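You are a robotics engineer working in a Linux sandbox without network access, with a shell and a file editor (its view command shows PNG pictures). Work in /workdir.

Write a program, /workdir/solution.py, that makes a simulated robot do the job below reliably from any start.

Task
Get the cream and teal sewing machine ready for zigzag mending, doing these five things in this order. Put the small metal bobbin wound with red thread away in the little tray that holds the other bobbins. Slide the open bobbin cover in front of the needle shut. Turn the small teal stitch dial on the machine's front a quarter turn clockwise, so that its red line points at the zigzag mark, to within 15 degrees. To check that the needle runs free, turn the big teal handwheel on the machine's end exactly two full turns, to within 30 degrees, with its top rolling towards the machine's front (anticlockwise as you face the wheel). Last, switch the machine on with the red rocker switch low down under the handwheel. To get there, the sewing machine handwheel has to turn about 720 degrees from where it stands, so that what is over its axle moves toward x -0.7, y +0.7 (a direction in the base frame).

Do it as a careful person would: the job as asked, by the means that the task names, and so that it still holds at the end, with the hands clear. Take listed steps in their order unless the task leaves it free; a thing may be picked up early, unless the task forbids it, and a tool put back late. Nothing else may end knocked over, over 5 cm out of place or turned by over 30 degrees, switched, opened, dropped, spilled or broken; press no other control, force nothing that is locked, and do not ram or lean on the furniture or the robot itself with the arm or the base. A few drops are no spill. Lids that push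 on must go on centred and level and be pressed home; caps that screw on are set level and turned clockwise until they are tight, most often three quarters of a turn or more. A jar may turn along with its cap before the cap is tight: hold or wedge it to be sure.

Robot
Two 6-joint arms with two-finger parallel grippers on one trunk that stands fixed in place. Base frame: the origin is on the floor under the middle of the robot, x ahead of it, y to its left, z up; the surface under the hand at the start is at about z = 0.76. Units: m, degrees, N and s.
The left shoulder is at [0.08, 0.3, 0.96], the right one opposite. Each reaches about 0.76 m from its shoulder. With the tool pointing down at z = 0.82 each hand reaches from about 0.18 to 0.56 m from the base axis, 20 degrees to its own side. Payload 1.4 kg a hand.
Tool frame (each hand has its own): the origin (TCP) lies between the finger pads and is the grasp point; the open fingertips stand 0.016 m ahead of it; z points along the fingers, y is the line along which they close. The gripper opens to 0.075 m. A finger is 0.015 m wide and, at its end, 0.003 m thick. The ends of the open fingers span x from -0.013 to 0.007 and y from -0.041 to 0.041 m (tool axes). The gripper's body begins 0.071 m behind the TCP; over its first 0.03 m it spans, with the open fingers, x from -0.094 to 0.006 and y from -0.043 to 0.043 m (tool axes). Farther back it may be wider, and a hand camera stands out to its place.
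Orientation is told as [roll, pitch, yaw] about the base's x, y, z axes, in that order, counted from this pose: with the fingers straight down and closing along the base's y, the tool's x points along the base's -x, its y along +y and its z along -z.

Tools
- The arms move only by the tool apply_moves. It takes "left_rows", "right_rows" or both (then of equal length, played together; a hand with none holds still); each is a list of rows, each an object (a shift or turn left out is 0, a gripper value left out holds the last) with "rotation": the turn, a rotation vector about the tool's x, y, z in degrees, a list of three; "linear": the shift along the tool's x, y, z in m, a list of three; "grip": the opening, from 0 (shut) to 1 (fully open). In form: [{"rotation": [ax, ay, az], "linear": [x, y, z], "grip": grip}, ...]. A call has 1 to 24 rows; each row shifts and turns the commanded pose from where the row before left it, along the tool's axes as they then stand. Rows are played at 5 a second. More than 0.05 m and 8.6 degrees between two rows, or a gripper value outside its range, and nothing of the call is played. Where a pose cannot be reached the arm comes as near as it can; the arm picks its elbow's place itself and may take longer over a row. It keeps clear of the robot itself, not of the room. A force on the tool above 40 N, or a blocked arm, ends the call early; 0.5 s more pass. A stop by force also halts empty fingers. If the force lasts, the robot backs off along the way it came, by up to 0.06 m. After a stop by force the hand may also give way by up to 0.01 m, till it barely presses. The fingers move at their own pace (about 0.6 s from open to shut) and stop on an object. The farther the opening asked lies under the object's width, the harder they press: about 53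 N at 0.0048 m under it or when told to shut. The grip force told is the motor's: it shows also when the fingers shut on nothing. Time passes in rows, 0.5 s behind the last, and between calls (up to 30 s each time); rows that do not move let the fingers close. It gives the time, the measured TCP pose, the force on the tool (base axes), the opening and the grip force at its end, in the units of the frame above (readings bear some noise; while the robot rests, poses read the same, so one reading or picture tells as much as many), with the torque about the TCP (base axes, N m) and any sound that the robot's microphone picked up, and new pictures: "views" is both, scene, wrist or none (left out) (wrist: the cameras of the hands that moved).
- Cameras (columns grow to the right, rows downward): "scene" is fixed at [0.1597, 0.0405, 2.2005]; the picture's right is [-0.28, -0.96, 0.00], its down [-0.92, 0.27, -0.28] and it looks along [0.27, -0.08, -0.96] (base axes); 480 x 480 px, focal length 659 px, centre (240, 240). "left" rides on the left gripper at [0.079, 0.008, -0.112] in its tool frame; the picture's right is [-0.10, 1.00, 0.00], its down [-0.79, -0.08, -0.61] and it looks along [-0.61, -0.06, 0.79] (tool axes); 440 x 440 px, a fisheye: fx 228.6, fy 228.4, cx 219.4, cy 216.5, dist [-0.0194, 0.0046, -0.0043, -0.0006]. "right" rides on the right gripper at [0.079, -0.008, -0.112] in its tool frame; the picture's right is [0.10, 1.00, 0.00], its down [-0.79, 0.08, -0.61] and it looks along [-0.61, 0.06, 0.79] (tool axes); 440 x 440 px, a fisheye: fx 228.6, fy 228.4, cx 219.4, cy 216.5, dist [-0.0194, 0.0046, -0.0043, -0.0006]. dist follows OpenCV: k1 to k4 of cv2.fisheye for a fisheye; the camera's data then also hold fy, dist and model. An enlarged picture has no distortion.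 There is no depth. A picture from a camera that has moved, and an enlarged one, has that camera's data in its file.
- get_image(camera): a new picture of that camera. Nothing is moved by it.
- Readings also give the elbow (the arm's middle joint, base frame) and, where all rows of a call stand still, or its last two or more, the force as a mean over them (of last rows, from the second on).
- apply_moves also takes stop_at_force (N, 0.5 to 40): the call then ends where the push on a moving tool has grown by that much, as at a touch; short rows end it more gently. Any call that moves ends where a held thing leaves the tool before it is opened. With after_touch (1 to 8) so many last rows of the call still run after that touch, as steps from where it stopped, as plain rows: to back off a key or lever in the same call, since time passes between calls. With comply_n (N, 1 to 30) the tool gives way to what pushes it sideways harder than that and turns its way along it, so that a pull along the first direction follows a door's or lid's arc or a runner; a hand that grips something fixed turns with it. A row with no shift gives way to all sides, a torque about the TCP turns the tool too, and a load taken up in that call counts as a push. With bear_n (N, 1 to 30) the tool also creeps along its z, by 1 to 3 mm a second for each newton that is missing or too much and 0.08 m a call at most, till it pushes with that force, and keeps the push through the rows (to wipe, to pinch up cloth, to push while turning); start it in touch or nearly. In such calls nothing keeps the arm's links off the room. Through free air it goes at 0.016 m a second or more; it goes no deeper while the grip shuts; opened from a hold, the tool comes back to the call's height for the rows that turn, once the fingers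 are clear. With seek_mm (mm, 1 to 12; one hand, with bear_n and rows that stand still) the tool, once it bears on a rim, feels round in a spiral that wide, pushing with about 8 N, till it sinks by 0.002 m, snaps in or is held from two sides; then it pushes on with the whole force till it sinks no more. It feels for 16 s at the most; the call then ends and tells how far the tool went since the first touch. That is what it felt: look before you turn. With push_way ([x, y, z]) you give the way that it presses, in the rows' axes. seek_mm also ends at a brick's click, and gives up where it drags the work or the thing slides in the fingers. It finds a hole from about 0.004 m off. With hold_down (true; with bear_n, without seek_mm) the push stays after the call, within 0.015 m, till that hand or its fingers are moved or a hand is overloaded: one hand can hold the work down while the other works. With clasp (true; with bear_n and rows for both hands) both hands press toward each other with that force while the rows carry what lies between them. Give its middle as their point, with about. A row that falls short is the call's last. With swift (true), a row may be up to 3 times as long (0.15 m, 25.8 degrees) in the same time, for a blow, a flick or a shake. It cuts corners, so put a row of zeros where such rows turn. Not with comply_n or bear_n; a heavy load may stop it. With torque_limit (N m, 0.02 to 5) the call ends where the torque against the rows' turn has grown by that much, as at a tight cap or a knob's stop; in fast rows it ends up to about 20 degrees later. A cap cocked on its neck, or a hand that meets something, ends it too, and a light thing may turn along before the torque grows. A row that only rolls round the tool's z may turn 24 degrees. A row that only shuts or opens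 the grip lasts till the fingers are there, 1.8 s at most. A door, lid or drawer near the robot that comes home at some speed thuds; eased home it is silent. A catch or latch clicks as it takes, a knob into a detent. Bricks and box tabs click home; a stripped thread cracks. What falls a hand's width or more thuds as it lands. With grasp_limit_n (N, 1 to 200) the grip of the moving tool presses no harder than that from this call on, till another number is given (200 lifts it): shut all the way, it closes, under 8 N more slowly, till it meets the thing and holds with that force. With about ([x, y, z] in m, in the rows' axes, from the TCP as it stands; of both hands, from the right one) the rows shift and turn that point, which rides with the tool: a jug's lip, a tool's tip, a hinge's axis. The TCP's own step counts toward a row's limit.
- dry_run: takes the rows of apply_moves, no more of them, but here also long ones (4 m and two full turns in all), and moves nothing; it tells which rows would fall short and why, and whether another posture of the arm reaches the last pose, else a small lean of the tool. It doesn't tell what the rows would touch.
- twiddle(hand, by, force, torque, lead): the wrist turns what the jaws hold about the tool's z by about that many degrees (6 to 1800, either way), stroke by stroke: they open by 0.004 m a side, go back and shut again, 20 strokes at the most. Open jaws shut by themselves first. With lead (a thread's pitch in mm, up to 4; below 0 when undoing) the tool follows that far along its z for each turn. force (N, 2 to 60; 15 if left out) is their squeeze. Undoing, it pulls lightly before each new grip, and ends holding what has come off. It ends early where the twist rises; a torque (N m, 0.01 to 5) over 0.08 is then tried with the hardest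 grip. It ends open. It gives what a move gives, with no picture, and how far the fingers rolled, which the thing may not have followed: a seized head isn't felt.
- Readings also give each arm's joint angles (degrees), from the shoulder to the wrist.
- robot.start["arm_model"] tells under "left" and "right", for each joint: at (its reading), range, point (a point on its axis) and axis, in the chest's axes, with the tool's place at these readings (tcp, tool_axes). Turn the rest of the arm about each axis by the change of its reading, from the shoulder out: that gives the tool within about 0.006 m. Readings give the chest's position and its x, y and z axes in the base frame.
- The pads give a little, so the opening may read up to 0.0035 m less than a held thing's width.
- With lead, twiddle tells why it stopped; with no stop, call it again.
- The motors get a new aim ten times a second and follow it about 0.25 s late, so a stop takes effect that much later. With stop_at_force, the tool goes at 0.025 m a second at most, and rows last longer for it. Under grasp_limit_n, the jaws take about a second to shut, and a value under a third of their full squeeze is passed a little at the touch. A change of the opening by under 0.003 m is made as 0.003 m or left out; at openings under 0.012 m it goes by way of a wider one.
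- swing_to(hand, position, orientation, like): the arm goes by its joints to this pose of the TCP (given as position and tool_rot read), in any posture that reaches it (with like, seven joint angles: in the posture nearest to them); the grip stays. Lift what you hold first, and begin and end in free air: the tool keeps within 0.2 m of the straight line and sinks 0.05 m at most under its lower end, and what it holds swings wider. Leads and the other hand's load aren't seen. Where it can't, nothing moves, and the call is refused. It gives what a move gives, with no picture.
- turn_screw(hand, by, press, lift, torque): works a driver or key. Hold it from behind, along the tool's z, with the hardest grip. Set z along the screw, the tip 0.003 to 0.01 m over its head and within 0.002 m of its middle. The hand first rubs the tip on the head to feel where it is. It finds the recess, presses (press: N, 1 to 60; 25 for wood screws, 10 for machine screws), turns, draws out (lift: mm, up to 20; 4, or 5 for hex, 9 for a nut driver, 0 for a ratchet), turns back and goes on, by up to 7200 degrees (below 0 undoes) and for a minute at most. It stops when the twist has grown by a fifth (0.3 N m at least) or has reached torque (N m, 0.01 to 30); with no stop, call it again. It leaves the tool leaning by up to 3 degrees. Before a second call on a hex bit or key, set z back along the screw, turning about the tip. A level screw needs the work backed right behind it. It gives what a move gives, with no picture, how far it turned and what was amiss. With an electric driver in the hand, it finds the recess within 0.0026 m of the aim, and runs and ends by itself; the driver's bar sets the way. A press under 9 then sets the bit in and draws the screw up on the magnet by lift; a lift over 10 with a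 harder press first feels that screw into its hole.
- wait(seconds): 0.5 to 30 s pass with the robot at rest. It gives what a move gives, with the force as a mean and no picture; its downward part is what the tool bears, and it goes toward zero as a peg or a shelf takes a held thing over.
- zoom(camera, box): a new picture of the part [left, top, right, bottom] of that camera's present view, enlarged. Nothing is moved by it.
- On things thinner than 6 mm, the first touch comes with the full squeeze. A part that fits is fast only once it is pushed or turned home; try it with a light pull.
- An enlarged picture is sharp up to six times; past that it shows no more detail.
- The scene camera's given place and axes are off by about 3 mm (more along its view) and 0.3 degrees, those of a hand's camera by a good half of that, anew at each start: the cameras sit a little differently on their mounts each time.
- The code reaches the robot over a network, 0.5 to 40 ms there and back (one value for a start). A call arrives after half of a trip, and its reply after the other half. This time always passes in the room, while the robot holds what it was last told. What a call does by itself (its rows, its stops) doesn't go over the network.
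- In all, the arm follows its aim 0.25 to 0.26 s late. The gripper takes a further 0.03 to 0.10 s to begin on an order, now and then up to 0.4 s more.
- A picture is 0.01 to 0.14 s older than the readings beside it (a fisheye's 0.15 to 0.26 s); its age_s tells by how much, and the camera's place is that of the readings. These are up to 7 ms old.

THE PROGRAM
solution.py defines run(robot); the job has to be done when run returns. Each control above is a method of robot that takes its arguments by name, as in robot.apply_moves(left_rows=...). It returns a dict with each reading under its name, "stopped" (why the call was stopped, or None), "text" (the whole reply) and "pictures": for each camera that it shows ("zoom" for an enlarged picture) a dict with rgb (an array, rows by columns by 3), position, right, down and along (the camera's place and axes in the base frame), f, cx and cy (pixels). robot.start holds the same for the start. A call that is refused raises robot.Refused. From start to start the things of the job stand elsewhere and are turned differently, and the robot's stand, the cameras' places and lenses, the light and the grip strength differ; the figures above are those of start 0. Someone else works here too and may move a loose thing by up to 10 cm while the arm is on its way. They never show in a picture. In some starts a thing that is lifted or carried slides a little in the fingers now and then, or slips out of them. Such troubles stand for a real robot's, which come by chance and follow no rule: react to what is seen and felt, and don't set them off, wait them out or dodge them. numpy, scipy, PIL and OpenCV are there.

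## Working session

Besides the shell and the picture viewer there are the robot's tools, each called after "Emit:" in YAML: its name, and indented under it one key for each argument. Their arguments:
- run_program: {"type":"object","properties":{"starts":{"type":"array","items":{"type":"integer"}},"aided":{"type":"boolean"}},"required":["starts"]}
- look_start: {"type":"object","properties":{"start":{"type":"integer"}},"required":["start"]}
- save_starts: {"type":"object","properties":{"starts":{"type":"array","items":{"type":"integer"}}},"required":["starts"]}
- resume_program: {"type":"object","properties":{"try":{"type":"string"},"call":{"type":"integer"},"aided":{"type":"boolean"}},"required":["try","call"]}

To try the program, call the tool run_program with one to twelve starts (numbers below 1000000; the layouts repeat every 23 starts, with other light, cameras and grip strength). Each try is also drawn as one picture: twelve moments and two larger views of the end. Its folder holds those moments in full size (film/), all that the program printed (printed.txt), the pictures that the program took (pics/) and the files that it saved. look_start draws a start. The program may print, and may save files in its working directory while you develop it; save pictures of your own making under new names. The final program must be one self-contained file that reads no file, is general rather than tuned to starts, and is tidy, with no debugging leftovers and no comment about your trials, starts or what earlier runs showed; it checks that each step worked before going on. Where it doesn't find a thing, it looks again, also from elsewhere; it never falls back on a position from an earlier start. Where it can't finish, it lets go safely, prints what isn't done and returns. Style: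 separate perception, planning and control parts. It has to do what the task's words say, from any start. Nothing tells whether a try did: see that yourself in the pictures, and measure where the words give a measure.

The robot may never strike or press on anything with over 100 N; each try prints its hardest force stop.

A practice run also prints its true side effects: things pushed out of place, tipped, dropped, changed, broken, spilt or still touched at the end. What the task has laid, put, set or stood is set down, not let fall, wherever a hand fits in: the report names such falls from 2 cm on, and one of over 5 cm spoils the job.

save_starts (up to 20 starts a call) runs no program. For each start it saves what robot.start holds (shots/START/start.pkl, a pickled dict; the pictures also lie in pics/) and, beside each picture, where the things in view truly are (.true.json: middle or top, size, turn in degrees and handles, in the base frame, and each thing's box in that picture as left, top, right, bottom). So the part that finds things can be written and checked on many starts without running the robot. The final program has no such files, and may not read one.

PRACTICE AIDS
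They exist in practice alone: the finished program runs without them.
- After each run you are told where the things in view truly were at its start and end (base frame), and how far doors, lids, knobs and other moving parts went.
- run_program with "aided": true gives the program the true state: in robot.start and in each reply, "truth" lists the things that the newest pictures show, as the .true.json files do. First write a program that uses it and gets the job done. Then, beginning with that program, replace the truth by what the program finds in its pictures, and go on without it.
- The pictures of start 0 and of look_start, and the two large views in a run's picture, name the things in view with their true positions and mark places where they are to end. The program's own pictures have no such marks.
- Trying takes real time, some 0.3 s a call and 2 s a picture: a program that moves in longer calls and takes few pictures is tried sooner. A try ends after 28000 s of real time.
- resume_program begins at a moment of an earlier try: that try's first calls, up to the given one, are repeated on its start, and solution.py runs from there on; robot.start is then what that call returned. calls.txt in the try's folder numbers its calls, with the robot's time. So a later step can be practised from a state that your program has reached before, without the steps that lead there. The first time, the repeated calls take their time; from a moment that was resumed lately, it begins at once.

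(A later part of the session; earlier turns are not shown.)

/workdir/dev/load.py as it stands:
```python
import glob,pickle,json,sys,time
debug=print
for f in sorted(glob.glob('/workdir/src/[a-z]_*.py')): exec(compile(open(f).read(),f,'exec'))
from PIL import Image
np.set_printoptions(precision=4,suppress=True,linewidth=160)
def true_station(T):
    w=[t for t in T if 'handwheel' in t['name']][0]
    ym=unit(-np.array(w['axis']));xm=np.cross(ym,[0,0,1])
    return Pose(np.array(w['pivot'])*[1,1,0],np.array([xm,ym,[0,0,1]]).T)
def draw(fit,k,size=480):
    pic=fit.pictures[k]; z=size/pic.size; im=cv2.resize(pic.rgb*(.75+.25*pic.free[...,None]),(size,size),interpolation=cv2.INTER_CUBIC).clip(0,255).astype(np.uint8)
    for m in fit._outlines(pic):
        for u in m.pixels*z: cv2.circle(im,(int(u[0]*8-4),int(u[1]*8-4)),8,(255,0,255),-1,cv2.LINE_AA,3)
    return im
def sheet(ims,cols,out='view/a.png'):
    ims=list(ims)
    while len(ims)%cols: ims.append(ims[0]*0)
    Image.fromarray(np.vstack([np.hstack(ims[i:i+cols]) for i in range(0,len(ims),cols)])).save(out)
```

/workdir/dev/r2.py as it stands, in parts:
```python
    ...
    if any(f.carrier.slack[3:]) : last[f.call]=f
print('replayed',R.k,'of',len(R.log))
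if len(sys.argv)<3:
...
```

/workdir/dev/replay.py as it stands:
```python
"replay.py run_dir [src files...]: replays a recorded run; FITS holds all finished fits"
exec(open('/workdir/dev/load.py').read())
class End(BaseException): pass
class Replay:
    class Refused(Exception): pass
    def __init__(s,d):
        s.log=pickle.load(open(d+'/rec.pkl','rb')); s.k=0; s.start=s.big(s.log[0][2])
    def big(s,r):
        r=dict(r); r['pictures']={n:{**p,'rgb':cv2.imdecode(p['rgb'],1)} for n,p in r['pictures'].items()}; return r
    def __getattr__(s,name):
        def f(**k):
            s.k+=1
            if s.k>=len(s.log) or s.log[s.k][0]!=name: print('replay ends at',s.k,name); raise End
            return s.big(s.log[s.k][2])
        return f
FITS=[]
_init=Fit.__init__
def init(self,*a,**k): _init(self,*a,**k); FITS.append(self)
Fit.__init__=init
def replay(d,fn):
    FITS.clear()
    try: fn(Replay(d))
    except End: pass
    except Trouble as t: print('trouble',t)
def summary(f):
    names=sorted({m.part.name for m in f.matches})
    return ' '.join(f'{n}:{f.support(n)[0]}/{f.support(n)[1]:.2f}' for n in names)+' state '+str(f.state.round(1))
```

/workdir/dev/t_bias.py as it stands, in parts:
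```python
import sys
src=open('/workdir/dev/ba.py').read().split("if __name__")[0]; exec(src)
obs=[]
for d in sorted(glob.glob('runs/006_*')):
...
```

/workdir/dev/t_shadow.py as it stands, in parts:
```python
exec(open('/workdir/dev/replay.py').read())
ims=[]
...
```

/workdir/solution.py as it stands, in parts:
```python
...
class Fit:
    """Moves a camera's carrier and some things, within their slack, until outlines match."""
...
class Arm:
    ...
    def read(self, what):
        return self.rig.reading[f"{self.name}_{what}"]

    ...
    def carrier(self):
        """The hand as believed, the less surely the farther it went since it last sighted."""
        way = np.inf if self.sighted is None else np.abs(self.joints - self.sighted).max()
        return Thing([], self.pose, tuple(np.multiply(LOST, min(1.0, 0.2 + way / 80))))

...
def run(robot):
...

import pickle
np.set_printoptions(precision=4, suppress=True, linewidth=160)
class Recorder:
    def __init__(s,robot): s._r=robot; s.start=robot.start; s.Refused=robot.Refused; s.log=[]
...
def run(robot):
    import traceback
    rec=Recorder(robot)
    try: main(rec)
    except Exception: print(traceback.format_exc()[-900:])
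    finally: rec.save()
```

Emit:
run_program:
  starts: [26,32,25]

```text
start 26: the program ran to its end; ended at 670 s after 503 calls; force stops 1, the hardest at 40 N; side effects: none; picture: runs/016_start26/film.png
truly, at the start (base frame, m): bobbin middle [0.694, 0.218, 0.766], turned -83.0 degrees; bobbin tray top [0.735, 0.283, 0.763], turned 135.0 degrees; sewing machine bobbin cover middle [0.801, 0.175, 0.837], slid to 0.042 (shut 0.0, open 0.042); sewing machine stitch dial middle [0.634, -0.059, 0.96], turned to 0.0 degrees (shut 0.0, open 180.0); sewing machine handwheel middle [0.642, -0.164, 1.0], turned to -0.0 degrees (shut 0.0, open 360.0); sewing machine power switch middle [0.633, -0.145, 0.805], turned to -7.0 degrees (shut -7.0, open 7.0); pin cushion middle [0.42, -0.219, 0.78]; folded top middle [0.578, -0.34, 0.836], turned -129.0 degrees; folded shirt middle [0.573, -0.343, 0.813], turned -128.0 degrees; folded jeans middle [0.573, -0.338, 0.78], turned -130.0 degrees; thread spool middle [0.348, -0.093, 0.786], turned 135.0 degrees; thread spool middle [0.397, -0.072, 0.786], turned 135.0 degrees; thread spool middle [0.419, -0.023, 0.786], turned 135.0 degrees; bobbin middle [0.685, 0.305, 0.77], turned 45.0 degrees; bobbin middle [0.713, 0.333, 0.77], turned 45.0 degrees; sewing desk right top drawer middle [0.484, -0.102, 0.623], slid to 0.0 (shut 0.0, open 0.343)
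truly, at the end (base frame, m): bobbin middle [0.705, 0.249, 0.77], turned -81.0 degrees; bobbin tray top [0.724, 0.249, 0.763], turned 152.0 degrees; sewing machine bobbin cover middle [0.831, 0.145, 0.837], slid to 0.0 (shut 0.0, open 0.042); sewing machine stitch dial middle [0.634, -0.059, 0.96], turned to 90.0 degrees (shut 0.0, open 180.0); sewing machine handwheel middle [0.642, -0.164, 1.0], turned to 729.6 degrees (shut 0.0, open 360.0); sewing machine power switch middle [0.633, -0.145, 0.805], turned to 7.0 degrees (shut -7.0, open 7.0); pin cushion middle [0.42, -0.219, 0.78]; folded top middle [0.578, -0.34, 0.836], turned -129.0 degrees; folded shirt middle [0.573, -0.343, 0.813], turned -128.0 degrees; folded jeans middle [0.573, -0.338, 0.78], turned -130.0 degrees; thread spool middle [0.348, -0.093, 0.786], turned 135.0 degrees; thread spool middle [0.397, -0.072, 0.786], turned 135.0 degrees
truly, parts that move: sewing machine bobbin cover slides from 0 (shut) to 42 (open) mm: 42 at the start, -0 to 42 on the way, 0 at the end; sewing machine stitch dial turns from 0 (shut) to 180 (open) degrees: 0 at the start, 0 to 94.2 on the way, 90 at the end; sewing machine handwheel turns from 0 (shut) to 360 (open) degrees: -0 at the start, -0 to 729.8 on the way, 729.6 at the end; sewing machine power switch turns from -7 (shut) to 7 (open) degrees: -7 at the start, -7 to 7 on the way, 7 at the end; sewing desk right top drawer slides from 0 (shut) to 343 (open) mm: 0 at the start, 0 to 0 on the way, 0 at the end; sewing machine speed slider slides from 0 (shut) to 50 (open) mm: 0 at the start, 0 to 0 on the way, 0 at the end; sewing machine start button slides from 0 (shut) to 2 (open) mm: -0 at the start, -0 to -0 on the way, -0 at the end; sewing machine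 needle bar slides from 0 (shut) to 11 (open) mm: 0 at the start, 0 to 0.6 on the way, 0.6 at the end
4]
  N 2.9 [13.4  1.9  2.9] [ 0.4  0.5  1.2  0.1 -0.7  0.4]
  N 3.6 [16.6  1.4  2.9] [ 0.4  0.3  1.2  0.6 -0.7  0.3]
  N 4.0 [21.7 -0.1  2.6] [ 0.5  0.4  1.2  0.6 -0.7  0.3]
  N 3.6 [27.   0.   2.6] [ 0.4  0.8  0.9  0.7 -0.7  0.4]
  N 3.0 [30.2  0.2  2.5] [ 0.5  0.9  0.8  1.1 -0.3  0.4]
HEARD 253 thud
  N 1.8 [33.1  0.7  1.8] [ 0.4  1.1  0.6  1.1 -0.4  0.3]
  N 0.9 [32.9  3.5  0.1] [ 0.5  1.1  0.6  1.1 -0.3  0.2]
  N 2.2 [33.8  3.2  0.4] [ 0.6  0.3  1.2  0.6 -0.4  0.1]
  N 3.3 [34.2  2.8  0.7] [ 0.6 -0.4  1.2  0.1 -0.5  0.1]
  N 5.0 [34.9  2.7  1.5] [ 0.6 -0.9  1.2 -0.5 -0.4  0.1]
  N 6.8 [35.4  2.2  2.3] [ 0.6 -1.2  1.2 -1.1 -0.2  0.2]
STOP 259 stopped in row 3 (left hand): the force on the tool passed its limit at 40 N (the readings are from after the stop); the commanded pose is now the measured one
  N 8.9 [32.   7.1 -1. ] [ 0.6 -1.2  1.2 -1.1 -0.   0.3]
 cover -0.5 (76, np.float64(0.8172043010752689))
done slide the bobbin cover shut 339.4
left 0 -100 0
count -0.6 0.0 344.1
 hold 0.0392 [ 0.6  0.4 -1.2] [0.5 1.  1.8]
HEARD 291 click
count 88.6 92.6 380.8
done set the dial to zigzag 380.8
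right 0 -100 0
count 0.0 0.0 392.0
 hold 0.0716 [-0.8  0.5 -0.4] [0.1 0.3 1.2]
 hold 0.0709 [-0.2 -0.3 -0.3] [0.3 0.1 1.2]
 hold 0.0717 [-1.3  1.   0.4] [-0.1  0.4  0.4]
count 241.2 246.0 462.7
 hold 0.0709 [ 0.2  0.5 -0.9] [ 0.  -0.   2.4]
 hold 0.0716 [ 0.9  0.7 -0.1] [0.1 0.5 0.8]
 hold 0.0709 [ 0.4  0.2 -0.9] [-0.5  1.   1.8]
count 482.0 245.4 533.3
 hold 0.0717 [-0.   1.4 -0.2] [-0.1  0.1  1.5]
 hold 0.0711 [-1.1  0.1 -0.4] [0.8 0.6 1.4]
 hold 0.0717 [-0.6  1.1 -1.1] [0.4 0.5 1.6]
count 726.2 244.0 604.4
done turn the handwheel twice round 604.4
 near [ 0.1 -0.2 -0.1 -0.   0.  -0.2] [ -1.4 -14.8  -2.3]
  N 0.0 [ 0.7 -4.   2.3] [-0.5 -0.5 -0.5 -0.8 -0.1 -0.3]
  N 0.0 [ 1.8 -1.3  4.8] [-0.6 -0.2 -0.6 -0.4 -0.4 -0.3]
  N 0.0 [ 1.9 -0.8  2.4] [-0.4  0.2 -1.   0.3 -0.4 -0.2]
  N 0.9 [1.5 0.4 0.7] [-0.3  0.5 -0.7 -0.3 -0.4 -0.1]
  N 1.6 [1.3 0.7 0.4] [-0.3  0.6 -0.3 -0.9 -0.6  0. ]
  N 3.0 [0.9 1.  0.3] [-0.2  0.6  0.1 -1.1 -0.7  0.1]
  N 4.6 [0.8 1.4 0.5] [-0.3  0.5  0.4 -1.1 -0.7  0. ]
  N 6.5 [1.  1.7 0.6] [-0.5  0.5  0.5 -1.1 -0.7 -0. ]
  N 8.7 [0.7 2.1 0.9] [-0.6  0.4  0.6 -1.  -0.7 -0.1]
  N 11.2 [0.2 2.6 1.2] [-0.6  0.4  0.6 -0.8 -0.7 -0.1]
  N 14.1 [-0.   3.2  1.5] [-0.6  0.5  0.6 -0.8 -0.7 -0.1]
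HEARD 495 click
  N 17.4 [-1.   6.2  3.6] [-0.6  0.6  0.6 -0.7 -0.7  0.1]
display [ 57.2814  60.4312  76.6494 148.2433] 1.0
done switch the machine on 661.5
All done.

start 32: the program ran to its end; ended at 720 s after 572 calls; force stops 0; side effects: none; picture: runs/016_start32/film.png
truly, at the start (base frame, m): bobbin middle [0.544, 0.181, 0.766], turned -101.0 degrees; bobbin tray top [0.52, 0.32, 0.763], turned 180.0 degrees; sewing machine bobbin cover middle [0.643, 0.29, 0.837], slid to 0.042 (shut 0.0, open 0.042); sewing machine stitch dial middle [0.69, 0.007, 0.96], turned to 0.0 degrees (shut 0.0, open 180.0); sewing machine handwheel middle [0.77, -0.062, 1.0], turned to -0.0 degrees (shut 0.0, open 360.0); sewing machine power switch middle [0.75, -0.054, 0.805], turned to -7.0 degrees (shut -7.0, open 7.0); bobbin middle [0.469, 0.3, 0.77], turned 90.0 degrees; bobbin middle [0.469, 0.34, 0.77], turned 90.0 degrees; bobbin middle [0.503, 0.34, 0.77], turned 90.0 degrees; thread spool middle [0.512, -0.22, 0.786], turned -180.0 degrees; bobbin tray middle [0.52, 0.32, 0.766], turned 180.0 degrees; bobbin middle [0.537, 0.3, 0.77], turned 90.0 degrees; bobbin middle [0.537, 0.34, 0.77], turned 90.0 degrees; bobbin middle [0.571, 0.3, 0.77], turned 90.0 degrees; thread spool middle [0.532, -0.17, 0.786], turned -180.0 degrees; bobbin middle [0.571, 0.34, 0.77], turned 90.0 degrees
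truly, at the end (base frame, m): bobbin middle [0.505, 0.306, 0.77], turned -103.0 degrees; bobbin tray top [0.52, 0.32, 0.763], turned 180.0 degrees; sewing machine bobbin cover middle [0.685, 0.29, 0.837], slid to 0.0 (shut 0.0, open 0.042); sewing machine stitch dial middle [0.69, 0.007, 0.96], turned to 90.0 degrees (shut 0.0, open 180.0); sewing machine handwheel middle [0.77, -0.062, 1.0], turned to 719.6 degrees (shut 0.0, open 360.0); sewing machine power switch middle [0.75, -0.054, 0.805], turned to 7.0 degrees (shut -7.0, open 7.0); bobbin middle [0.469, 0.34, 0.77], turned 90.0 degrees; bobbin middle [0.469, 0.3, 0.77], turned 90.0 degrees; bobbin middle [0.503, 0.34, 0.77], turned 90.0 degrees; bobbin tray middle [0.52, 0.32, 0.766], turned 180.0 degrees; bobbin middle [0.537, 0.34, 0.77], turned 90.0 degrees; thread spool middle [0.512, -0.22, 0.786], turned -180.0 degrees; bobbin middle [0.537, 0.3, 0.77], turned 90.0 degrees; bobbin middle [0.571, 0.34, 0.77], turned 90.0 degrees; bobbin middle [0.571, 0.3, 0.77], turned 90.0 degrees; thread spool middle [0.526, -0.163, 0.786], turned -177.0 degrees
truly, parts that move: sewing machine bobbin cover slides from 0 (shut) to 42 (open) mm: 42 at the start, -0 to 42 on the way, 0 at the end; sewing machine stitch dial turns from 0 (shut) to 180 (open) degrees: 0 at the start, 0 to 91.8 on the way, 90 at the end; sewing machine handwheel turns from 0 (shut) to 360 (open) degrees: -0 at the start, -0 to 754.2 on the way, 719.6 at the end; sewing machine power switch turns from -7 (shut) to 7 (open) degrees: -7 at the start, -7 to 7 on the way, 7 at the end; sewing machine start button slides from 0 (shut) to 2 (open) mm: -0 at the start, -0 to -0 on the way, -0 at the end; sewing machine speed slider slides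 from 0 (shut) to 50 (open) mm: 0 at the start, 0 to 0 on the way, 0 at the end; sewing machine needle bar slides from 0 (shut) to 11 (open) mm: 0 at the start, 0 to 0.7 on the way, 0.7 at the end; sewing machine presser foot slides from 0 (shut) to 12 (open) mm: 12 at the start, 11.9 to 12 on the way, 11.9 at the end
2  1.1 -0.7  0.3]
  N 0.0 [41.9  0.7  3. ] [-0.5  1.4 -1.2  1.1 -0.7  0.3]
  N 1.0 [42.   0.7  3.2] [-0.6  1.2 -1.2  1.1 -0.7  0.3]
  N 2.4 [42.1  0.7  3.6] [-0.6  1.  -1.1  1.1 -0.7  0.3]
  N 3.9 [42.2  0.7  3.8] [-0.6  0.9 -0.9  1.1 -0.7  0.3]
  N 5.0 [42.2  0.6  4.1] [-0.6  0.8 -0.7  1.1 -0.7  0.3]
 cover -1.7 (85, np.float64(0.8854166666666666))
done slide the bobbin cover shut 151.0
left 0 -100 0
count 0.4 0.0 155.0
 hold 0.0384 [-0.4  0.6  0.9] [ 0.2 -0.6 -1. ]
HEARD 138 click
count 88.6 91.6 182.9
done set the dial to zigzag 182.9
right 70 -110 -65
count 0.0 0.0 193.5
 hold 0.0716 [-0.4 -0.3  1. ] [0.9 0.4 0.3]
 hold 0.0709 [ 1.4 -0.5 -0.1] [0.3 0.1 1.8]
 hold 0.0716 [-0.5 -0.   2.2] [0.4 0.4 1.7]
 hold 0.0711 [ 0.9 -1.4  1. ] [ 0.1  0.3 -0.3]
 hold 0.0716 [ 0.4  1.8 -0.6] [ 0.  -0.1  1.5]
 hold 0.0709 [ 0.3 -1.7  0.7] [ 0.5 -0.1 -1.5]
count 267.4 252.0 338.9
 hold 0.0717 [-0.4 -0.9  0.6] [0.3 0.1 1.3]
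 hold 0.0711 [ 0.7 -0.6  0.5] [ 0.3  0.  -1. ]
 hold 0.0716 [-1.6  0.6 -1. ] [0.5 0.1 1.5]
 hold 0.0716 [-0.3  0.4  0.6] [-0.2  0.1 -1.5]
 hold 0.0711 [1.  0.  0.4] [-0.  -0.3 -0.6]
 hold 0.0716 [ 0.2 -0.9  0.6] [-0.1  0.1 -1.2]
count 525.9 238.3 468.2
 hold 0.0711 [-0.3 -0.  -0.5] [0.2 0.2 2.3]
 hold 0.0716 [-0.3  0.8  0.4] [ 0.3 -0.1 -0.5]
 hold 0.0712 [0.2 1.2 0.9] [-0.   0.4 -2. ]
 hold 0.0716 [-0.3  0.9  0.6] [-0.2  0.  -1.5]
 hold 0.0712 [-0.4 -1.7  0.5] [-0.1  0.2 -1.2]
count 750.9 204.1 579.2
 hold 0.0711 [ 0.  -0.3 -0.7] [-0.4  0.4  1.5]
count 719.8 -32.9 626.9
done turn the handwheel twice round 626.9
Trying to switch the machine on: can't line up with the switch.
display [132.9752 135.7347 140.0938 194.2919] 1.0
 near [-0.1  0.6  0.2  0.   0.1  0.4] [ -0.8 -10.1   1.1]
  N 0.0 [-0.2 -3.5  0.6] [ 0.2  1.6 -1.3  0.4 -0.2 -0.2]
  N 0.0 [-0.8 -1.5  0.7] [ 0.1  1.5 -1.2  0.6 -0.3 -0.2]
  N 0.0 [-0.7 -0.8 -0.5] [ 0.1  1.5 -1.2  1.  -0.3 -0. ]
  N 0.8 [ 0.2  0.  -0.5] [ 0.1  1.5 -1.2  0.7 -0.3 -0.1]
  N 1.7 [ 0.6  1.  -1.3] [ 0.1  1.2 -0.6  0.1 -0.4 -0.1]
  N 2.6 [ 0.4  1.8 -1.1] [ 0.1  1.1 -0.8  0.6 -0.7 -0.1]
  N 3.8 [-0.5  2.6 -0.8] [ 0.1  1.  -1.2  1.1 -0.7 -0.2]
  N 5.2 [ 0.   3.7 -0.6] [-0.1  1.  -0.8  0.1 -0.7 -0.2]
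  N 6.5 [-0.7  4.6 -0.7] [-0.2  0.9 -0.5 -0.5 -0.7 -0.3]
HEARD 560 click
  N 8.2 [ 0.2  7.4 -0.1] [-0.3  0.8 -0.  -1.1 -0.7 -0.2]
display [100.3625 107.5    121.2678 145.6397] 1.0
Trying to switch the machine on: the display stays dark.
display [ 61.5502  64.5237  87.679  131.5702] 1.0
done switch the machine on 714.6
All done.

start 25: the program ran to its end; ended at 506 s after 403 calls; force stops 0; side effects: none; picture: runs/016_start25/film.png
truly, at the start (base frame, m): bobbin middle [0.493, 0.232, 0.766], turned -172.0 degrees; bobbin tray top [0.47, 0.32, 0.763], turned 180.0 degrees; sewing machine bobbin cover middle [0.593, 0.29, 0.837], slid to 0.042 (shut 0.0, open 0.042); sewing machine stitch dial middle [0.64, 0.007, 0.96], turned to 0.0 degrees (shut 0.0, open 180.0); sewing machine handwheel middle [0.72, -0.062, 1.0], turned to -0.0 degrees (shut 0.0, open 360.0); sewing machine power switch middle [0.7, -0.054, 0.805], turned to -7.0 degrees (shut -7.0, open 7.0); bobbin middle [0.419, 0.3, 0.77], turned 90.0 degrees; bobbin middle [0.419, 0.34, 0.77], turned 90.0 degrees; bobbin middle [0.453, 0.34, 0.77], turned 90.0 degrees; thread spool middle [0.462, -0.22, 0.786], turned -180.0 degrees; bobbin tray middle [0.47, 0.32, 0.766], turned 180.0 degrees; bobbin middle [0.487, 0.3, 0.77], turned 90.0 degrees; bobbin middle [0.487, 0.34, 0.77], turned 90.0 degrees; bobbin middle [0.521, 0.3, 0.77], turned 90.0 degrees; bobbin middle [0.521, 0.34, 0.77], turned 90.0 degrees; thread spool middle [0.482, -0.17, 0.786], turned -180.0 degrees
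truly, at the end (base frame, m): bobbin middle [0.458, 0.31, 0.77], turned -168.0 degrees; bobbin tray top [0.47, 0.32, 0.763], turned 180.0 degrees; sewing machine bobbin cover middle [0.635, 0.29, 0.837], slid to 0.0 (shut 0.0, open 0.042); sewing machine stitch dial middle [0.64, 0.007, 0.96], turned to 90.0 degrees (shut 0.0, open 180.0); sewing machine handwheel middle [0.72, -0.062, 1.0], turned to 718.5 degrees (shut 0.0, open 360.0); sewing machine power switch middle [0.7, -0.054, 0.805], turned to 7.0 degrees (shut -7.0, open 7.0); bobbin middle [0.419, 0.34, 0.77], turned 90.0 degrees; bobbin middle [0.419, 0.3, 0.77], turned 90.0 degrees; bobbin middle [0.453, 0.34, 0.77], turned 90.0 degrees; bobbin tray middle [0.47, 0.32, 0.766], turned 180.0 degrees; bobbin middle [0.487, 0.34, 0.77], turned 90.0 degrees; bobbin middle [0.487, 0.3, 0.77], turned 90.0 degrees; bobbin middle [0.521, 0.34, 0.77], turned 90.0 degrees; thread spool middle [0.462, -0.22, 0.786], turned -180.0 degrees; bobbin middle [0.521, 0.3, 0.77], turned 90.0 degrees; sewing machine start button middle [0.662, 0.288, 0.95], slid to -0.0 (shut 0.0, open 0.002)
truly, parts that move: sewing machine bobbin cover slides from 0 (shut) to 42 (open) mm: 42 at the start, -0 to 42 on the way, 0 at the end; sewing machine stitch dial turns from 0 (shut) to 180 (open) degrees: 0 at the start, 0 to 91.7 on the way, 90 at the end; sewing machine handwheel turns from 0 (shut) to 360 (open) degrees: -0 at the start, -0 to 742.7 on the way, 718.5 at the end; sewing machine power switch turns from -7 (shut) to 7 (open) degrees: -7 at the start, -7 to 7 on the way, 7 at the end; sewing machine start button slides from 0 (shut) to 2 (open) mm: -0 at the start, -0 to -0 on the way, -0 at the end; sewing machine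 speed slider slides from 0 (shut) to 50 (open) mm: 0 at the start, 0 to 0 on the way, 0 at the end; sewing machine needle bar slides from 0 (shut) to 11 (open) mm: 0 at the start, 0 to 0.6 on the way, 0.6 at the end; sewing machine presser foot slides from 0 (shut) to 12 (open) mm: 12 at the start, 11.9 to 12 on the way, 11.9 at the end
1  0.4  1.4] [-0.2  0.8 -0.5  1.1 -0.7 -0. ]
  N 0.0 [21.1  0.6  1.2] [-0.3  0.7 -0.5  1.1 -0.7 -0.1]
  N 0.0 [25.7  0.6  1.4] [-0.2  0.7 -0.6  1.1 -0.7 -0.2]
  N 0.0 [30.3  0.7  1.4] [-0.2  0.8 -0.7  1.1 -0.7 -0.3]
  N 0.0 [35.7  0.4  1.2] [-0.2  1.  -0.8  1.1 -0.7 -0.2]
HEARD 89 thud
  N 0.0 [37.7  0.5  1.4] [-0.2  1.  -0.9  1.1 -0.7 -0.2]
  N 0.0 [38.   0.6  1.2] [-0.2  1.  -1.   1.1 -0.7 -0.1]
  N 1.0 [38.3  0.6  1.3] [-0.2  1.1 -1.1  1.1 -0.7 -0.1]
  N 2.4 [38.4  0.6  1.6] [-0.2  1.  -1.1  1.1 -0.7 -0.1]
  N 3.9 [38.4  0.6  1.7] [-0.2  1.  -1.2  1.1 -0.7 -0. ]
  N 5.0 [38.5  0.7  1.7] [-0.3  1.  -1.2  1.1 -0.7 -0. ]
 cover -1.1 (71, np.float64(0.7395833333333334))
done slide the bobbin cover shut 133.2
left 0 -100 0
count 0.6 0.0 137.6
 hold 0.0392 [ 0.8  0.7 -1.1] [0.2 0.4 1.9]
HEARD 119 click
count 89.0 91.4 165.2
done set the dial to zigzag 165.2
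right -30 55 135
count 0.0 0.0 177.2
 hold 0.0711 [ 0.1 -0.3  0.1] [0.4 0.1 0.5]
 hold 0.0717 [-0.3  0.   1.3] [-0.4 -0.5 -1.3]
 hold 0.0711 [-0.5 -1.1  0.1] [ 0.3  0.1 -0.8]
 hold 0.0714 [-0.4 -0.2  1.2] [-0.1 -0.4 -0.9]
count 246.0 248.0 256.4
 hold 0.0717 [-0.1 -0.7  0.6] [ 0.3 -0.   0.3]
 hold 0.0711 [-0.5 -0.4 -0.5] [0.1 0.  0.8]
 hold 0.0717 [ 0.2 -1.   0.5] [-0.2  0.1 -1. ]
 hold 0.0714 [ 0.3  1.3 -0.5] [0.2 0.2 0.7]
count 491.3 245.0 334.9
 hold 0.0714 [-0.8  1.  -0.2] [0.3 0.  1.5]
 hold 0.0711 [ 1.  -0.  -1.2] [0.8 0.1 1.5]
 hold 0.0717 [ 0.6 -1.1 -0.3] [ 1.4  0.4 -6.7]
count 741.7 234.7 423.1
 hold 0.0714 [ 0.6 -0.1  0.8] [0.3 0.1 0.2]
count 718.7 -23.7 442.2
done turn the handwheel twice round 442.2
 near [ 0.   0.1 -0.2  0.1 -0.   0. ] [  0.2 -13.5  -0.2]
  N 0.0 [-0.5 -5.2 -1.5] [ 0.3 -0.5  0.4 -0.5  0.2  0.2]
  N 0.4 [-1.4 -1.3 -0.4] [ 0.3 -0.6  0.4 -0.6  0.3  0.3]
  N 0.0 [-0.8 -0.8 -0.5] [ 0.3 -0.4 -0.3 -0.2  0.6  0.3]
  N 0.9 [-0.7 -0.8  0.5] [ 0.3 -0.2 -0.4 -0.5  0.3  0.3]
  N 2.2 [-0.7  0.1  0.6] [ 0.2 -0.  -0.4 -1.  -0.   0.2]
  N 3.3 [-0.9  0.7  0.5] [ 0.1  0.2 -0.5 -1.1 -0.4  0.2]
  N 4.8 [-1.3  1.2  0.5] [ 0.   0.4 -0.5 -1.1 -0.6  0.4]
  N 6.6 [-1.6  2.6  0.5] [-0.   0.7 -0.3 -1.1 -0.7  0.4]
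  N 7.9 [-2.   3.2  0.6] [-0.   1.  -0.4 -1.1 -0.6  0.5]
  N 10.1 [-2.2  4.3  0.6] [ 0.   1.3 -0.5 -1.1 -0.4  0.6]
  N 12.1 [-2.2  5.5  0.1] [ 0.1  1.5 -0.3 -1.1 -0.2  0.5]
  N 14.3 [-2.4  6.7  0. ] [ 0.   1.5 -0.2 -1.1  0.1  0.6]
HEARD 395 click
  N 16.7 [-0.9  9.3  0.4] [-0.   1.5 -0.4 -1.1  0.2  0.8]
display [ 92.8402  98.2674 128.402  159.4254] 1.0
done switch the machine on 499.8
All done.
```

```bash
cd /workdir; cp -r src dev/src_016; head -75 runs/016_start26/printed.txt; echo; head -40 runs/016_start32/printed.txt; head -28 runs/016_start25/printed.txt
```

```text
 bobbin [-235.9  296.4  762.7] [-7.4  2.1 -9.5] [-6.1  0.6  4.4]
 spot [-17.  -14.4   0. ] 17.5 [-250.5  371.4    0. ]
 bobbin [-235.5  295.4  761.5] [ 2.2  2.2 -9.1] [-5.2 -2.3  2.7]
 bobbin [-232.6  298.4  758.8] [ 2.2  2.2 -9.1] [-5.2 -2.3  2.7]
 bobbin [-231.7  297.7  760.9] [ 2.2  2.2 -9.1] [-5.2 -2.3  2.7]
 gap 0.0196 [ 0.6 -1.5 -0.3]
Trying to put the red bobbin in the tray: the tray is no longer where it was.
 bobbin [-233.5  291.6  759.3] [ -1.   -4.7 -14.2] [-5.2 -1.   5.6]
 spot [-17.1 -13.2   0. ] 17.9 [-250.6  371.6    0. ]
 bobbin [-231.8  294.2  759.4] [ 4.  -0.5 -9.9] [-6.  -1.4  3.6]
 bobbin [-230.4  296.3  758. ] [ 4.  -0.5 -9.9] [-6.  -1.4  3.6]
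 gap 0.0192 [-0.8  1.  -0.4]
Trying to put the red bobbin in the tray: the tray is no longer where it was.
 bobbin [-234.2  293.   760. ] [ -1.1  -5.9 -15.3] [-4.9 -1.3  6.5]
 spot [-20.4  -7.6   0. ] 15.7 [-235.2  336.5    0. ]
 bobbin [-232.9  300.7  760. ] [-2.4 -1.8 -7.5] [-7.1  0.1  3.2]
 bobbin [-241.1  302.7  760. ] [-8.5 -1.  -7.3] [-6.7 -0.5  3.9]
 gap 0.0223 [0.6 1.3 2.8]
 over [ 5.2 -4.6 16. ] 0.0221
 over [ 1.8 -0.4 18.3] 0.0221
 down [-1.4 -0.8 -4.9] 0.0221
 bobbin [-249.8  325.1  765.1] [ -7.4   2.3 -13.9] [-5.7 -1.   5. ]
done put the red bobbin in the tray 184.1
 cover 41.0 (89, np.float64(0.9270833333333334))
 near [ 0.1  0.1 -0.3  0.1  0.1 -0.3  0.1] [-15.1   0.4  -3.8]
  N 0.0 [-3.9  0.1  3.1] [ 0.1 -1.1 -0.1 -0.4  0.1  0.2]
  N 0.0 [-1.9  1.5  9.1] [ 0.1 -0.9 -0.3 -0.2  0.3  0.3]
  N 0.0 [ 1.8  3.3 14.2] [ 0.3 -0.3 -0.4  0.4  0.6  0.3]
  N 0.0 [7.2 1.3 6.5] [ 0.5  0.8 -0.4  0.5  0.7  0.4]
  N 0.0 [11.9  2.   6.3] [ 0.5  1.2 -0.5  1.1  0.4  0.3]
  N 0.0 [15.5  2.4  6.6] [ 0.5  1.2 -0.3  1.1 -0.1  0.4]
  N 0.1 [19.   1.9  6.8] [ 0.6  1.3 -0.2  1.1 -0.5  0.4]
  N 0.3 [23.3  1.6  6.8] [ 0.6  1.4  0.   1.1 -0.7  0.5]
  N 0.2 [28.2  1.6  8.2] [ 0.6  1.5 -0.   1.1 -0.6  0.6]
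  N 0.0 [31.9  2.9  9.6] [ 0.6  1.5 -0.1  1.1 -0.3  0.7]
  N 0.1 [35.7  3.1 10. ] [ 0.6  1.3  0.5  1.1 -0.3  0.5]
  N 0.1 [37.1  3.4 10.6] [ 0.6  1.2  1.   1.1 -0.4  0.4]
  N 0.5 [38.4  2.8 10.5] [ 0.6  0.9  1.2  1.1 -0.7  0.3]
  N 1.0 [40.2  2.2 11. ] [ 0.6  0.8  1.2  1.1 -0.7  0.3]
  N 1.3 [43.3  1.5 10.8] [ 0.6  1.1  1.1  1.1 -0.7  0.4]
  N 0.6 [46.1  1.5 11.3] [ 0.6  1.4  0.9  1.1 -0.7  0.4]
  N 0.0 [48.1  2.  11.4] [ 0.6  1.5  0.6  1.1 -0.5  0.5]
  N 0.0 [50.2  3.  11.5] [ 0.6  1.5  0.5  1.1 -0.2  0.6]
 cover 32.4 (83, np.float64(0.9021739130434783))
Trying to slide the bobbin cover shut: the cover isn't quite shut.
 cover 32.5 (88, np.float64(0.9166666666666666))
 near [-0.4  0.5 -0.1  0.1 -0.1  0.1  0.8] [-15.5   2.1  -2.1]
  N 0.0 [-3.  -0.3  4.6] [ 0.2 -0.6  1.2 -0.7  0.2  0.1]
  N 0.7 [-1.2 -0.5  5.4] [ 0.3 -0.2  0.7 -0.1  0.5  0.1]
  N 1.0 [1.7 0.3 5.2] [0.2 0.5 0.2 0.2 0.5 0.2]
  N 0.4 [5.  2.9 3.8] [ 0.2  0.8 -0.1  0.9  0.6  0.3]
  N 0.6 [7.2 3.2 2.5] [0.3 0.6 0.6 1.1 0.5 0.3]
  N 1.2 [9.1 2.7 2.4] [0.4 0.5 1.2 0.7 0.  0.3]
  N 2.0 [10.8  2.3  2.6] [ 0.4  0.4  1.2  0.6 -0.7  0.4]
  N 2.9 [13.4  1.9  2.9] [ 0.4  0.5  1.2  0.1 -0.7  0.4]
  N 3.6 [16.6  1.4  2.9] [ 0.4  0.3  1.2  0.6 -0.7  0.3]
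  N 4.0 [21.7 -0.1  2.6] [ 0.5  0.4  1.2  0.6 -0.7  0.3]
  N 3.6 [27.   0.   2.6] [ 0.4  0.8  0.9  0.7 -0.7  0.4]
  N 3.0 [30.2  0.2  2.5] [ 0.5  0.9  0.8  1.1 -0.3  0.4]
HEARD 253 thud
  N 1.8 [33.1  0.7  1.8] [ 0.4  1.1  0.6  1.1 -0.4  0.3]
  N 0.9 [32.9  3.5  0.1] [ 0.5  1.1  0.6  1.1 -0.3  0.2]
  N 2.2 [33.8  3.2  0.4] [ 0.6  0.3  1.2  0.6 -0.4  0.1]
  N 3.3 [34.2  2.8  0.7] [ 0.6 -0.4  1.2  0.1 -0.5  0.1]
  N 5.0 [34.9  2.7  1.5] [ 0.6 -0.9  1.2 -0.5 -0.4  0.1]
  N 6.8 [35.4  2.2  2.3] [ 0.6 -1.2  1.2 -1.1 -0.2  0.2]
STOP 259 stopped in row 3 (left hand): the force on the tool passed its limit at 40 N (the readings are from after the stop); the commanded pose is now the measured one
  N 8.9 [32.   7.1 -1. ] [ 0.6 -1.2  1.2 -1.1 -0.   0.3]
 cover -0.5 (76, np.float64(0.8172043010752689))
done slide the bobbin cover shut 339.4
left 0 -100 0
count -0.6 0.0 344.1
 hold 0.0392 [ 0.6  0.4 -1.2] [0.5 1.  1.8]
HEARD 291 click
count 88.6 92.6 380.8

 bobbin [-226.5  229.5  760.2] [-0.8  1.7 -2.8] [-1.3  1.5  0.2]
 spot [-16.1 -12.5   0. ] 18.4 [-247.7  368.6    0. ]
 bobbin [-226.   230.7  759.5] [ 3.   2.6 -0.6] [-2.   1.4  0.4]
 bobbin [-227.1  230.1  760.4] [0.3 1.8 1.6] [-2.   2.   0.2]
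 bobbin [-227.2  229.9  760.6] [-0.2  0.9  1.7] [-2.   2.1  0.1]
 gap 0.0194 [ 2.2 -0.5 -0.6]
 over [ 5.  -2.7 15.2] 0.0194
 over [ 2.  2. 15.] 0.0194
 down [ 1.   1.3 -0.6] 0.0194
 bobbin [-266.1  357.   766.4] [1.7 0.2 0.3] [-2.4  1.2 -0.3]
done put the red bobbin in the tray 79.5
 cover 40.5 (83, np.float64(0.8645833333333334))
 near [ 0.   1.3 -0.6 -1.   0.4 -0.8  1.3] [-13.6   2.9  -2.5]
  N 0.0 [-2.9  0.4  4. ] [-0.1 -0.5 -0.4 -0.5  0.  -0.2]
  N 0.0 [-0.9  0.1  4. ] [-0.  -0.3 -0.5  0.1 -0.1 -0.2]
  N 0.1 [-0.2  0.6  3.8] [-0.   0.  -0.7  0.5 -0.4 -0.1]
  N 0.9 [ 2.1 -0.1  3.6] [ 0.   0.4 -0.9  0.8 -0.4 -0. ]
  N 0.8 [ 6.7 -0.1  3.5] [-0.1  0.9 -1.   0.8 -0.6  0. ]
  N 0.6 [12.6  0.3  3.4] [-0.2  1.2 -1.1  1.1 -0.7  0.1]
  N 0.0 [18.   0.6  3.1] [-0.3  1.2 -1.1  1.1 -0.7  0.2]
  N 0.0 [24.   0.4  3.4] [-0.3  1.1 -1.2  1.1 -0.7  0.3]
  N 0.0 [29.5  0.4  3.2] [-0.4  1.2 -1.2  1.1 -0.7  0.3]
  N 0.0 [34.7  0.6  3.5] [-0.5  1.2 -1.2  1.1 -0.7  0.3]
  N 0.0 [38.3  0.6  3.3] [-0.5  1.3 -1.2  1.1 -0.7  0.3]
  N 0.0 [41.6  0.5  3.2] [-0.5  1.4 -1.2  1.1 -0.7  0.3]
  N 0.0 [41.9  0.7  3. ] [-0.5  1.4 -1.2  1.1 -0.7  0.3]
  N 1.0 [42.   0.7  3.2] [-0.6  1.2 -1.2  1.1 -0.7  0.3]
  N 2.4 [42.1  0.7  3.6] [-0.6  1.  -1.1  1.1 -0.7  0.3]
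  N 3.9 [42.2  0.7  3.8] [-0.6  0.9 -0.9  1.1 -0.7  0.3]
  N 5.0 [42.2  0.6  4.1] [-0.6  0.8 -0.7  1.1 -0.7  0.3]
 cover -1.7 (85, np.float64(0.8854166666666666))
done slide the bobbin cover shut 151.0
left 0 -100 0
count 0.4 0.0 155.0
 hold 0.0384 [-0.4  0.6  0.9] [ 0.2 -0.6 -1. ]
HEARD 138 click
count 88.6 91.6 182.9
done set the dial to zigzag 182.9
right 70 -110 -65
count 0.0 0.0 193.5
 bobbin [-227.2  280.3  759.4] [-5.  -2.4 -3.8] [-0.2  2.2 -0.1]
 spot [-15.3 -11.2   0. ] 17.9 [-249.   368.5    0. ]
 bobbin [-225.8  274.1  760. ] [-3.2 -5.9 -2.8] [-0.5  3.3 -0.2]
 bobbin [-226.8  277.3  760.3] [-4.6 -2.5 -2.3] [-0.3  2.7 -0.2]
 gap 0.0189 [ 0.3 -0.4 -0.7]
 over [-0.5 -0.6 15.1] 0.0185
 down [-0.4 -0.4  0. ] 0.0185
 bobbin [-263.9  360.8  766.7] [-4.7  0.5 -4.1] [-0.5  2.3 -0.3]
done put the red bobbin in the tray 63.0
 cover 40.7 (85, np.float64(0.8854166666666666))
 near [-1.   0.3  0.3 -0.1  0.9 -0.2  0.1] [-16.8   0.4  -0.4]
  N 0.0 [-3.3 -0.6  1.6] [ 0.2  0.4 -0.2  0.   0.3  0.3]
  N 0.0 [-1.6  0.1  1.5] [ 0.1  0.4 -0.3  0.6  0.3  0.2]
  N 0.2 [0.3 0.2 1.3] [ 0.1  0.6 -0.4  0.8  0.1  0.1]
  N 0.3 [4.7 0.4 1.2] [ 0.   0.6 -0.4  1.  -0.   0. ]
  N 0.2 [8.3 0.  1.2] [-0.1  0.7 -0.5  1.1 -0.2  0. ]
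  N 0.3 [12.7  0.3  1.2] [-0.1  0.9 -0.5  1.1 -0.5  0. ]
  N 0.2 [17.1  0.4  1.4] [-0.2  0.8 -0.5  1.1 -0.7 -0. ]
  N 0.0 [21.1  0.6  1.2] [-0.3  0.7 -0.5  1.1 -0.7 -0.1]
  N 0.0 [25.7  0.6  1.4] [-0.2  0.7 -0.6  1.1 -0.7 -0.2]
  N 0.0 [30.3  0.7  1.4] [-0.2  0.8 -0.7  1.1 -0.7 -0.3]
  N 0.0 [35.7  0.4  1.2] [-0.2  1.  -0.8  1.1 -0.7 -0.2]
HEARD 89 thud
  N 0.0 [37.7  0.5  1.4] [-0.2  1.  -0.9  1.1 -0.7 -0.2]
  N 0.0 [38.   0.6  1.2] [-0.2  1.  -1.   1.1 -0.7 -0.1]
  N 1.0 [38.3  0.6  1.3] [-0.2  1.1 -1.1  1.1 -0.7 -0.1]
  N 2.4 [38.4  0.6  1.6] [-0.2  1.  -1.1  1.1 -0.7 -0.1]
  N 3.9 [38.4  0.6  1.7] [-0.2  1.  -1.2  1.1 -0.7 -0. ]
```

View /workdir/runs/016_start26/film.png

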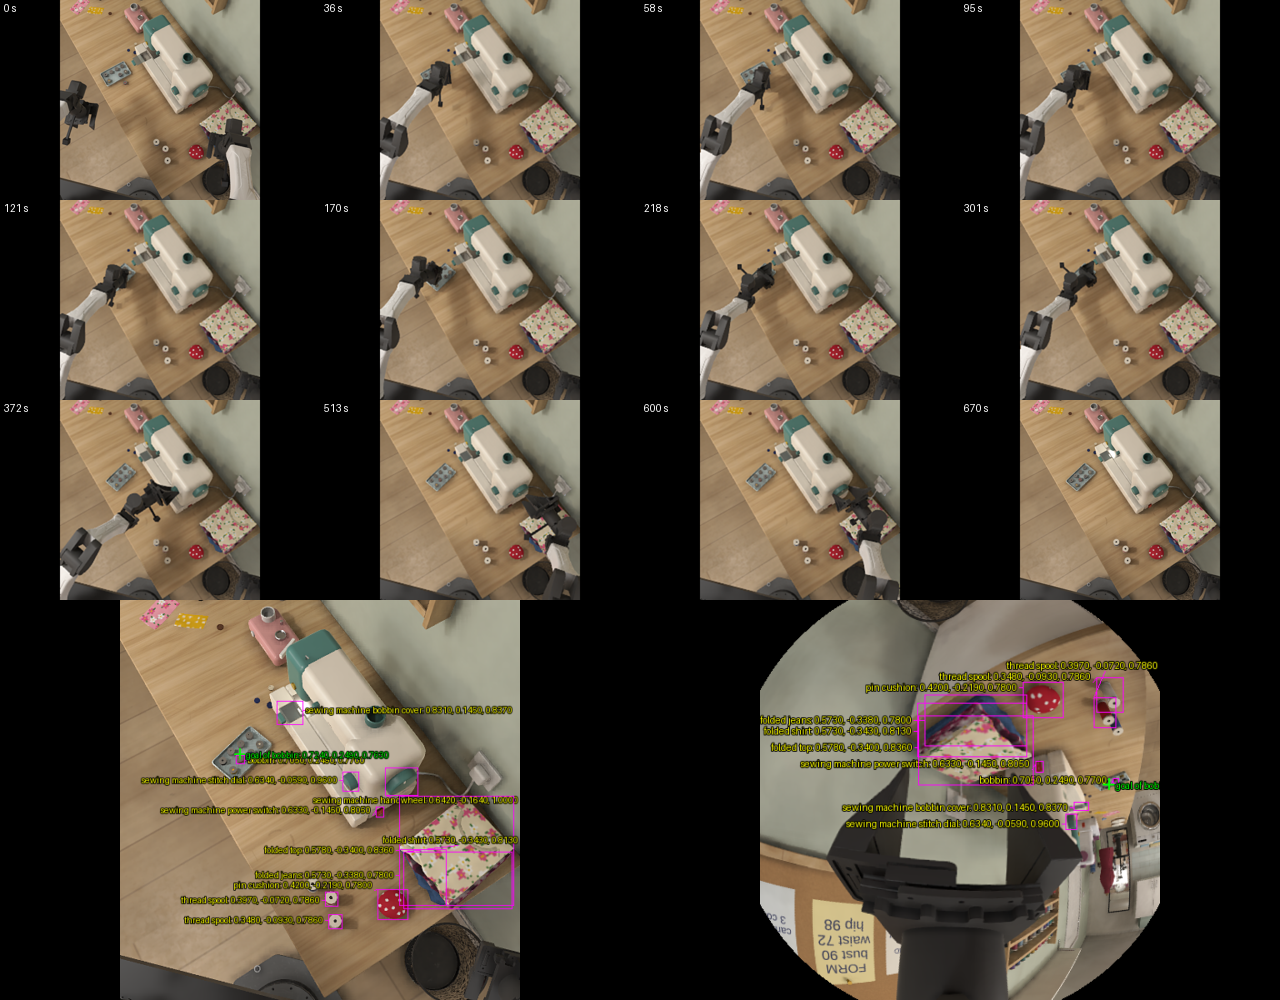

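```bash
cd /workdir && cat > dev/r3.py <<'EOF'
"r3.py run_dir last_call [calls to draw...] : replays with the run's own solution.py"
import sys
src=open(sys.argv[1]+'/solution.py').read().split('\nimport pickle\n')[0]
exec(open('/workdir/dev/load.py').read().replace("for f in sorted","exec(src)\nfor f in [] and sorted"))
exec(open('/workdir/dev/replay.py').read().replace("exec(open('/workdir/dev/load.py').read())",""))
import io,contextlib
R=Replay(sys.argv[1]); R.log=R.log[:int(sys.argv[2].split(':')[-1])+1]; lo=int(sys.argv[2].split(':')[0]) if ':' in sys.argv[2] else 0; _i=Fit.__init__
def init2(self,*a,**k): _i(self,*a,**k); self.call=R.k
Fit.__init__=init2
with contextlib.redirect_stdout(io.StringIO()):
    try: run(R)
    except End: pass
last={}
for k,f in enumerate(FITS):
    if any(f.carrier.slack[3:]) and f.call>=lo: last[f.call]=f
print('replayed',R.k,'of',len(R.log))
if len(sys.argv)<4:
    for c,f in last.items(): print(c,R.log[c-2][2].get('clock'),summary(f))
ims=[]
for k in sys.argv[3:]: ims+=[draw(last[int(k)],j,440) for j in range(len(last[int(k)].pictures))]
if ims: sheet(ims,4)
EOF
python dev/r3.py runs/016_start26 160
```

```text
replayed 161 of 161
0 194.2 finger:33/0.80 state [-0.5 -0.7 -0.7  0.2 -0.3  0.1]
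7 13.2 bed:10/0.36 dial:23/0.79 display:34/0.97 head:10/0.91 plate:37/0.79 slider:19/1.00 state [-0.1  0.9 -0.5 -2.3  0.5  0.1]
11 22.1 bed:26/0.79 head:20/0.77 plate:36/0.97 state [-0.6 -0.7 -0.4  0.6 -0.2  1.1]
14 25.3 bed:14/0.64 button:14/1.00 head:18/0.86 plate:39/0.95 slider:12/0.92 tray:95/0.99 state [ 0.3 -0.1 -0.3  0.1 -0.6 -0.  -0.3 -0.4 -0. ]
23 38.4 bed:12/0.55 head:3/0.25 plate:27/0.61 slider:14/0.93 tray:32/0.43 state [ 0.7  0.1  0.2  0.2 -0.4 -0.4  0.2  0.  -0.1]
31 44.9 bed:8/0.53 head:3/0.30 plate:0/0.00 tray:19/0.31 state [-0.7  1.  -0.  -0.3 -0.  -0.6 -0.3 -2.  -2.2]
38 49.8 bed:8/0.53 head:5/0.50 plate:0/0.00 tray:16/0.25 state [-1.4  1.1 -0.8 -0.5 -0.  -0.5 -0.6 -2.1 -1.9]
54 66.3 bed:5/0.23 button:7/0.88 head:6/0.23 plate:13/0.33 tray:13/0.18 state [-5.2 -1.8  1.2 -2.1  2.4 -1.7 -4.   0.5 -0.7]
62 79.3 bed:23/0.88 head:11/1.00 state [-0.3 -0.7 -0.5 -0.   0.4  0.8]
65 83.3 bed:14/0.64 button:14/1.00 head:20/1.00 plate:41/0.95 slider:8/0.89 tray:94/0.99 state [-0.5  0.8  0.2 -0.2  0.  -0.4 -0.6  0.5 -0.7]
70 91.7 bed:17/0.61 plate:3/0.43 slider:1/0.20 tray:35/0.53 state [ 0.9 -0.3  0.2 -0.1 -0.2 -0.2  0.3 -1.1  0.4]
76 96.3 bed:13/0.50 slider:10/0.83 tray:17/0.28 state [-1.1  0.7  0.1 -0.1 -0.3 -1.5 -0.2 -1.9 -0.7]
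91 111.8 bed:11/0.50 head:3/0.38 plate:2/0.06 slider:9/0.82 tray:30/0.39 state [-1.2  1.4  2.3 -0.9  0.2 -1.6  0.   0.7 -0.8]
103 128.2 bed:24/0.96 head:9/0.90 state [-0.6 -0.7 -0.7  0.4  0.1  1. ]
106 131.9 bed:14/0.52 button:10/1.00 dial:5/1.00 head:17/1.00 plate:48/1.00 slider:4/0.67 tray:73/0.81 state [-0.5  0.9  0.4 -0.3  0.1 -0.6 -0.6  0.8 -0.7]
115 143.0 bed:21/0.70 dial:25/0.93 display:25/0.93 plate:26/0.74 tray:55/0.86 state [ 0.3 -0.3  0.4 -0.4  0.3 -0.5  0.1  0.6 -0.1]
120 146.9 bed:13/0.48 dial:15/1.00 display:23/0.88 plate:6/0.35 tray:36/0.55 state [-1.9  0.3  0.   0.3 -0.5  0.6 -1.6  0.7  0.3]
139 165.4 bed:14/0.44 dial:14/1.00 display:21/0.88 plate:0/0.00 tray:49/0.63 state [-0.3 -0.5 -0.5 -0.4  0.   0.2 -1.4  0.6  0.5]
146 170.5 bed:17/0.50 dial:15/1.00 display:21/0.88 plate:0/0.00 tray:47/0.58 state [ 0.1 -1.   0.5 -0.1 -0.2  0.1 -0.3 -0.2  0.1]
155 184.1 bed:16/0.64 button:13/1.00 dial:8/0.80 head:18/1.00 plate:43/1.00 slider:5/0.71 state [ 0.2  0.7 -0.6  0.4 -0.1  0.3]
158 188.4 bed:19/0.54 button:20/1.00 head:20/0.71 plate:89/0.93 slider:9/1.00 tab:82/0.93 state [ 1.6  0.7 -0.9 -0.2 -0.2 -2.  -1. ]
```

```bash
cd /workdir && python dev/r3.py runs/016_start26 160 14 23 31 54 70 120
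```

```text
replayed 161 of 161
```

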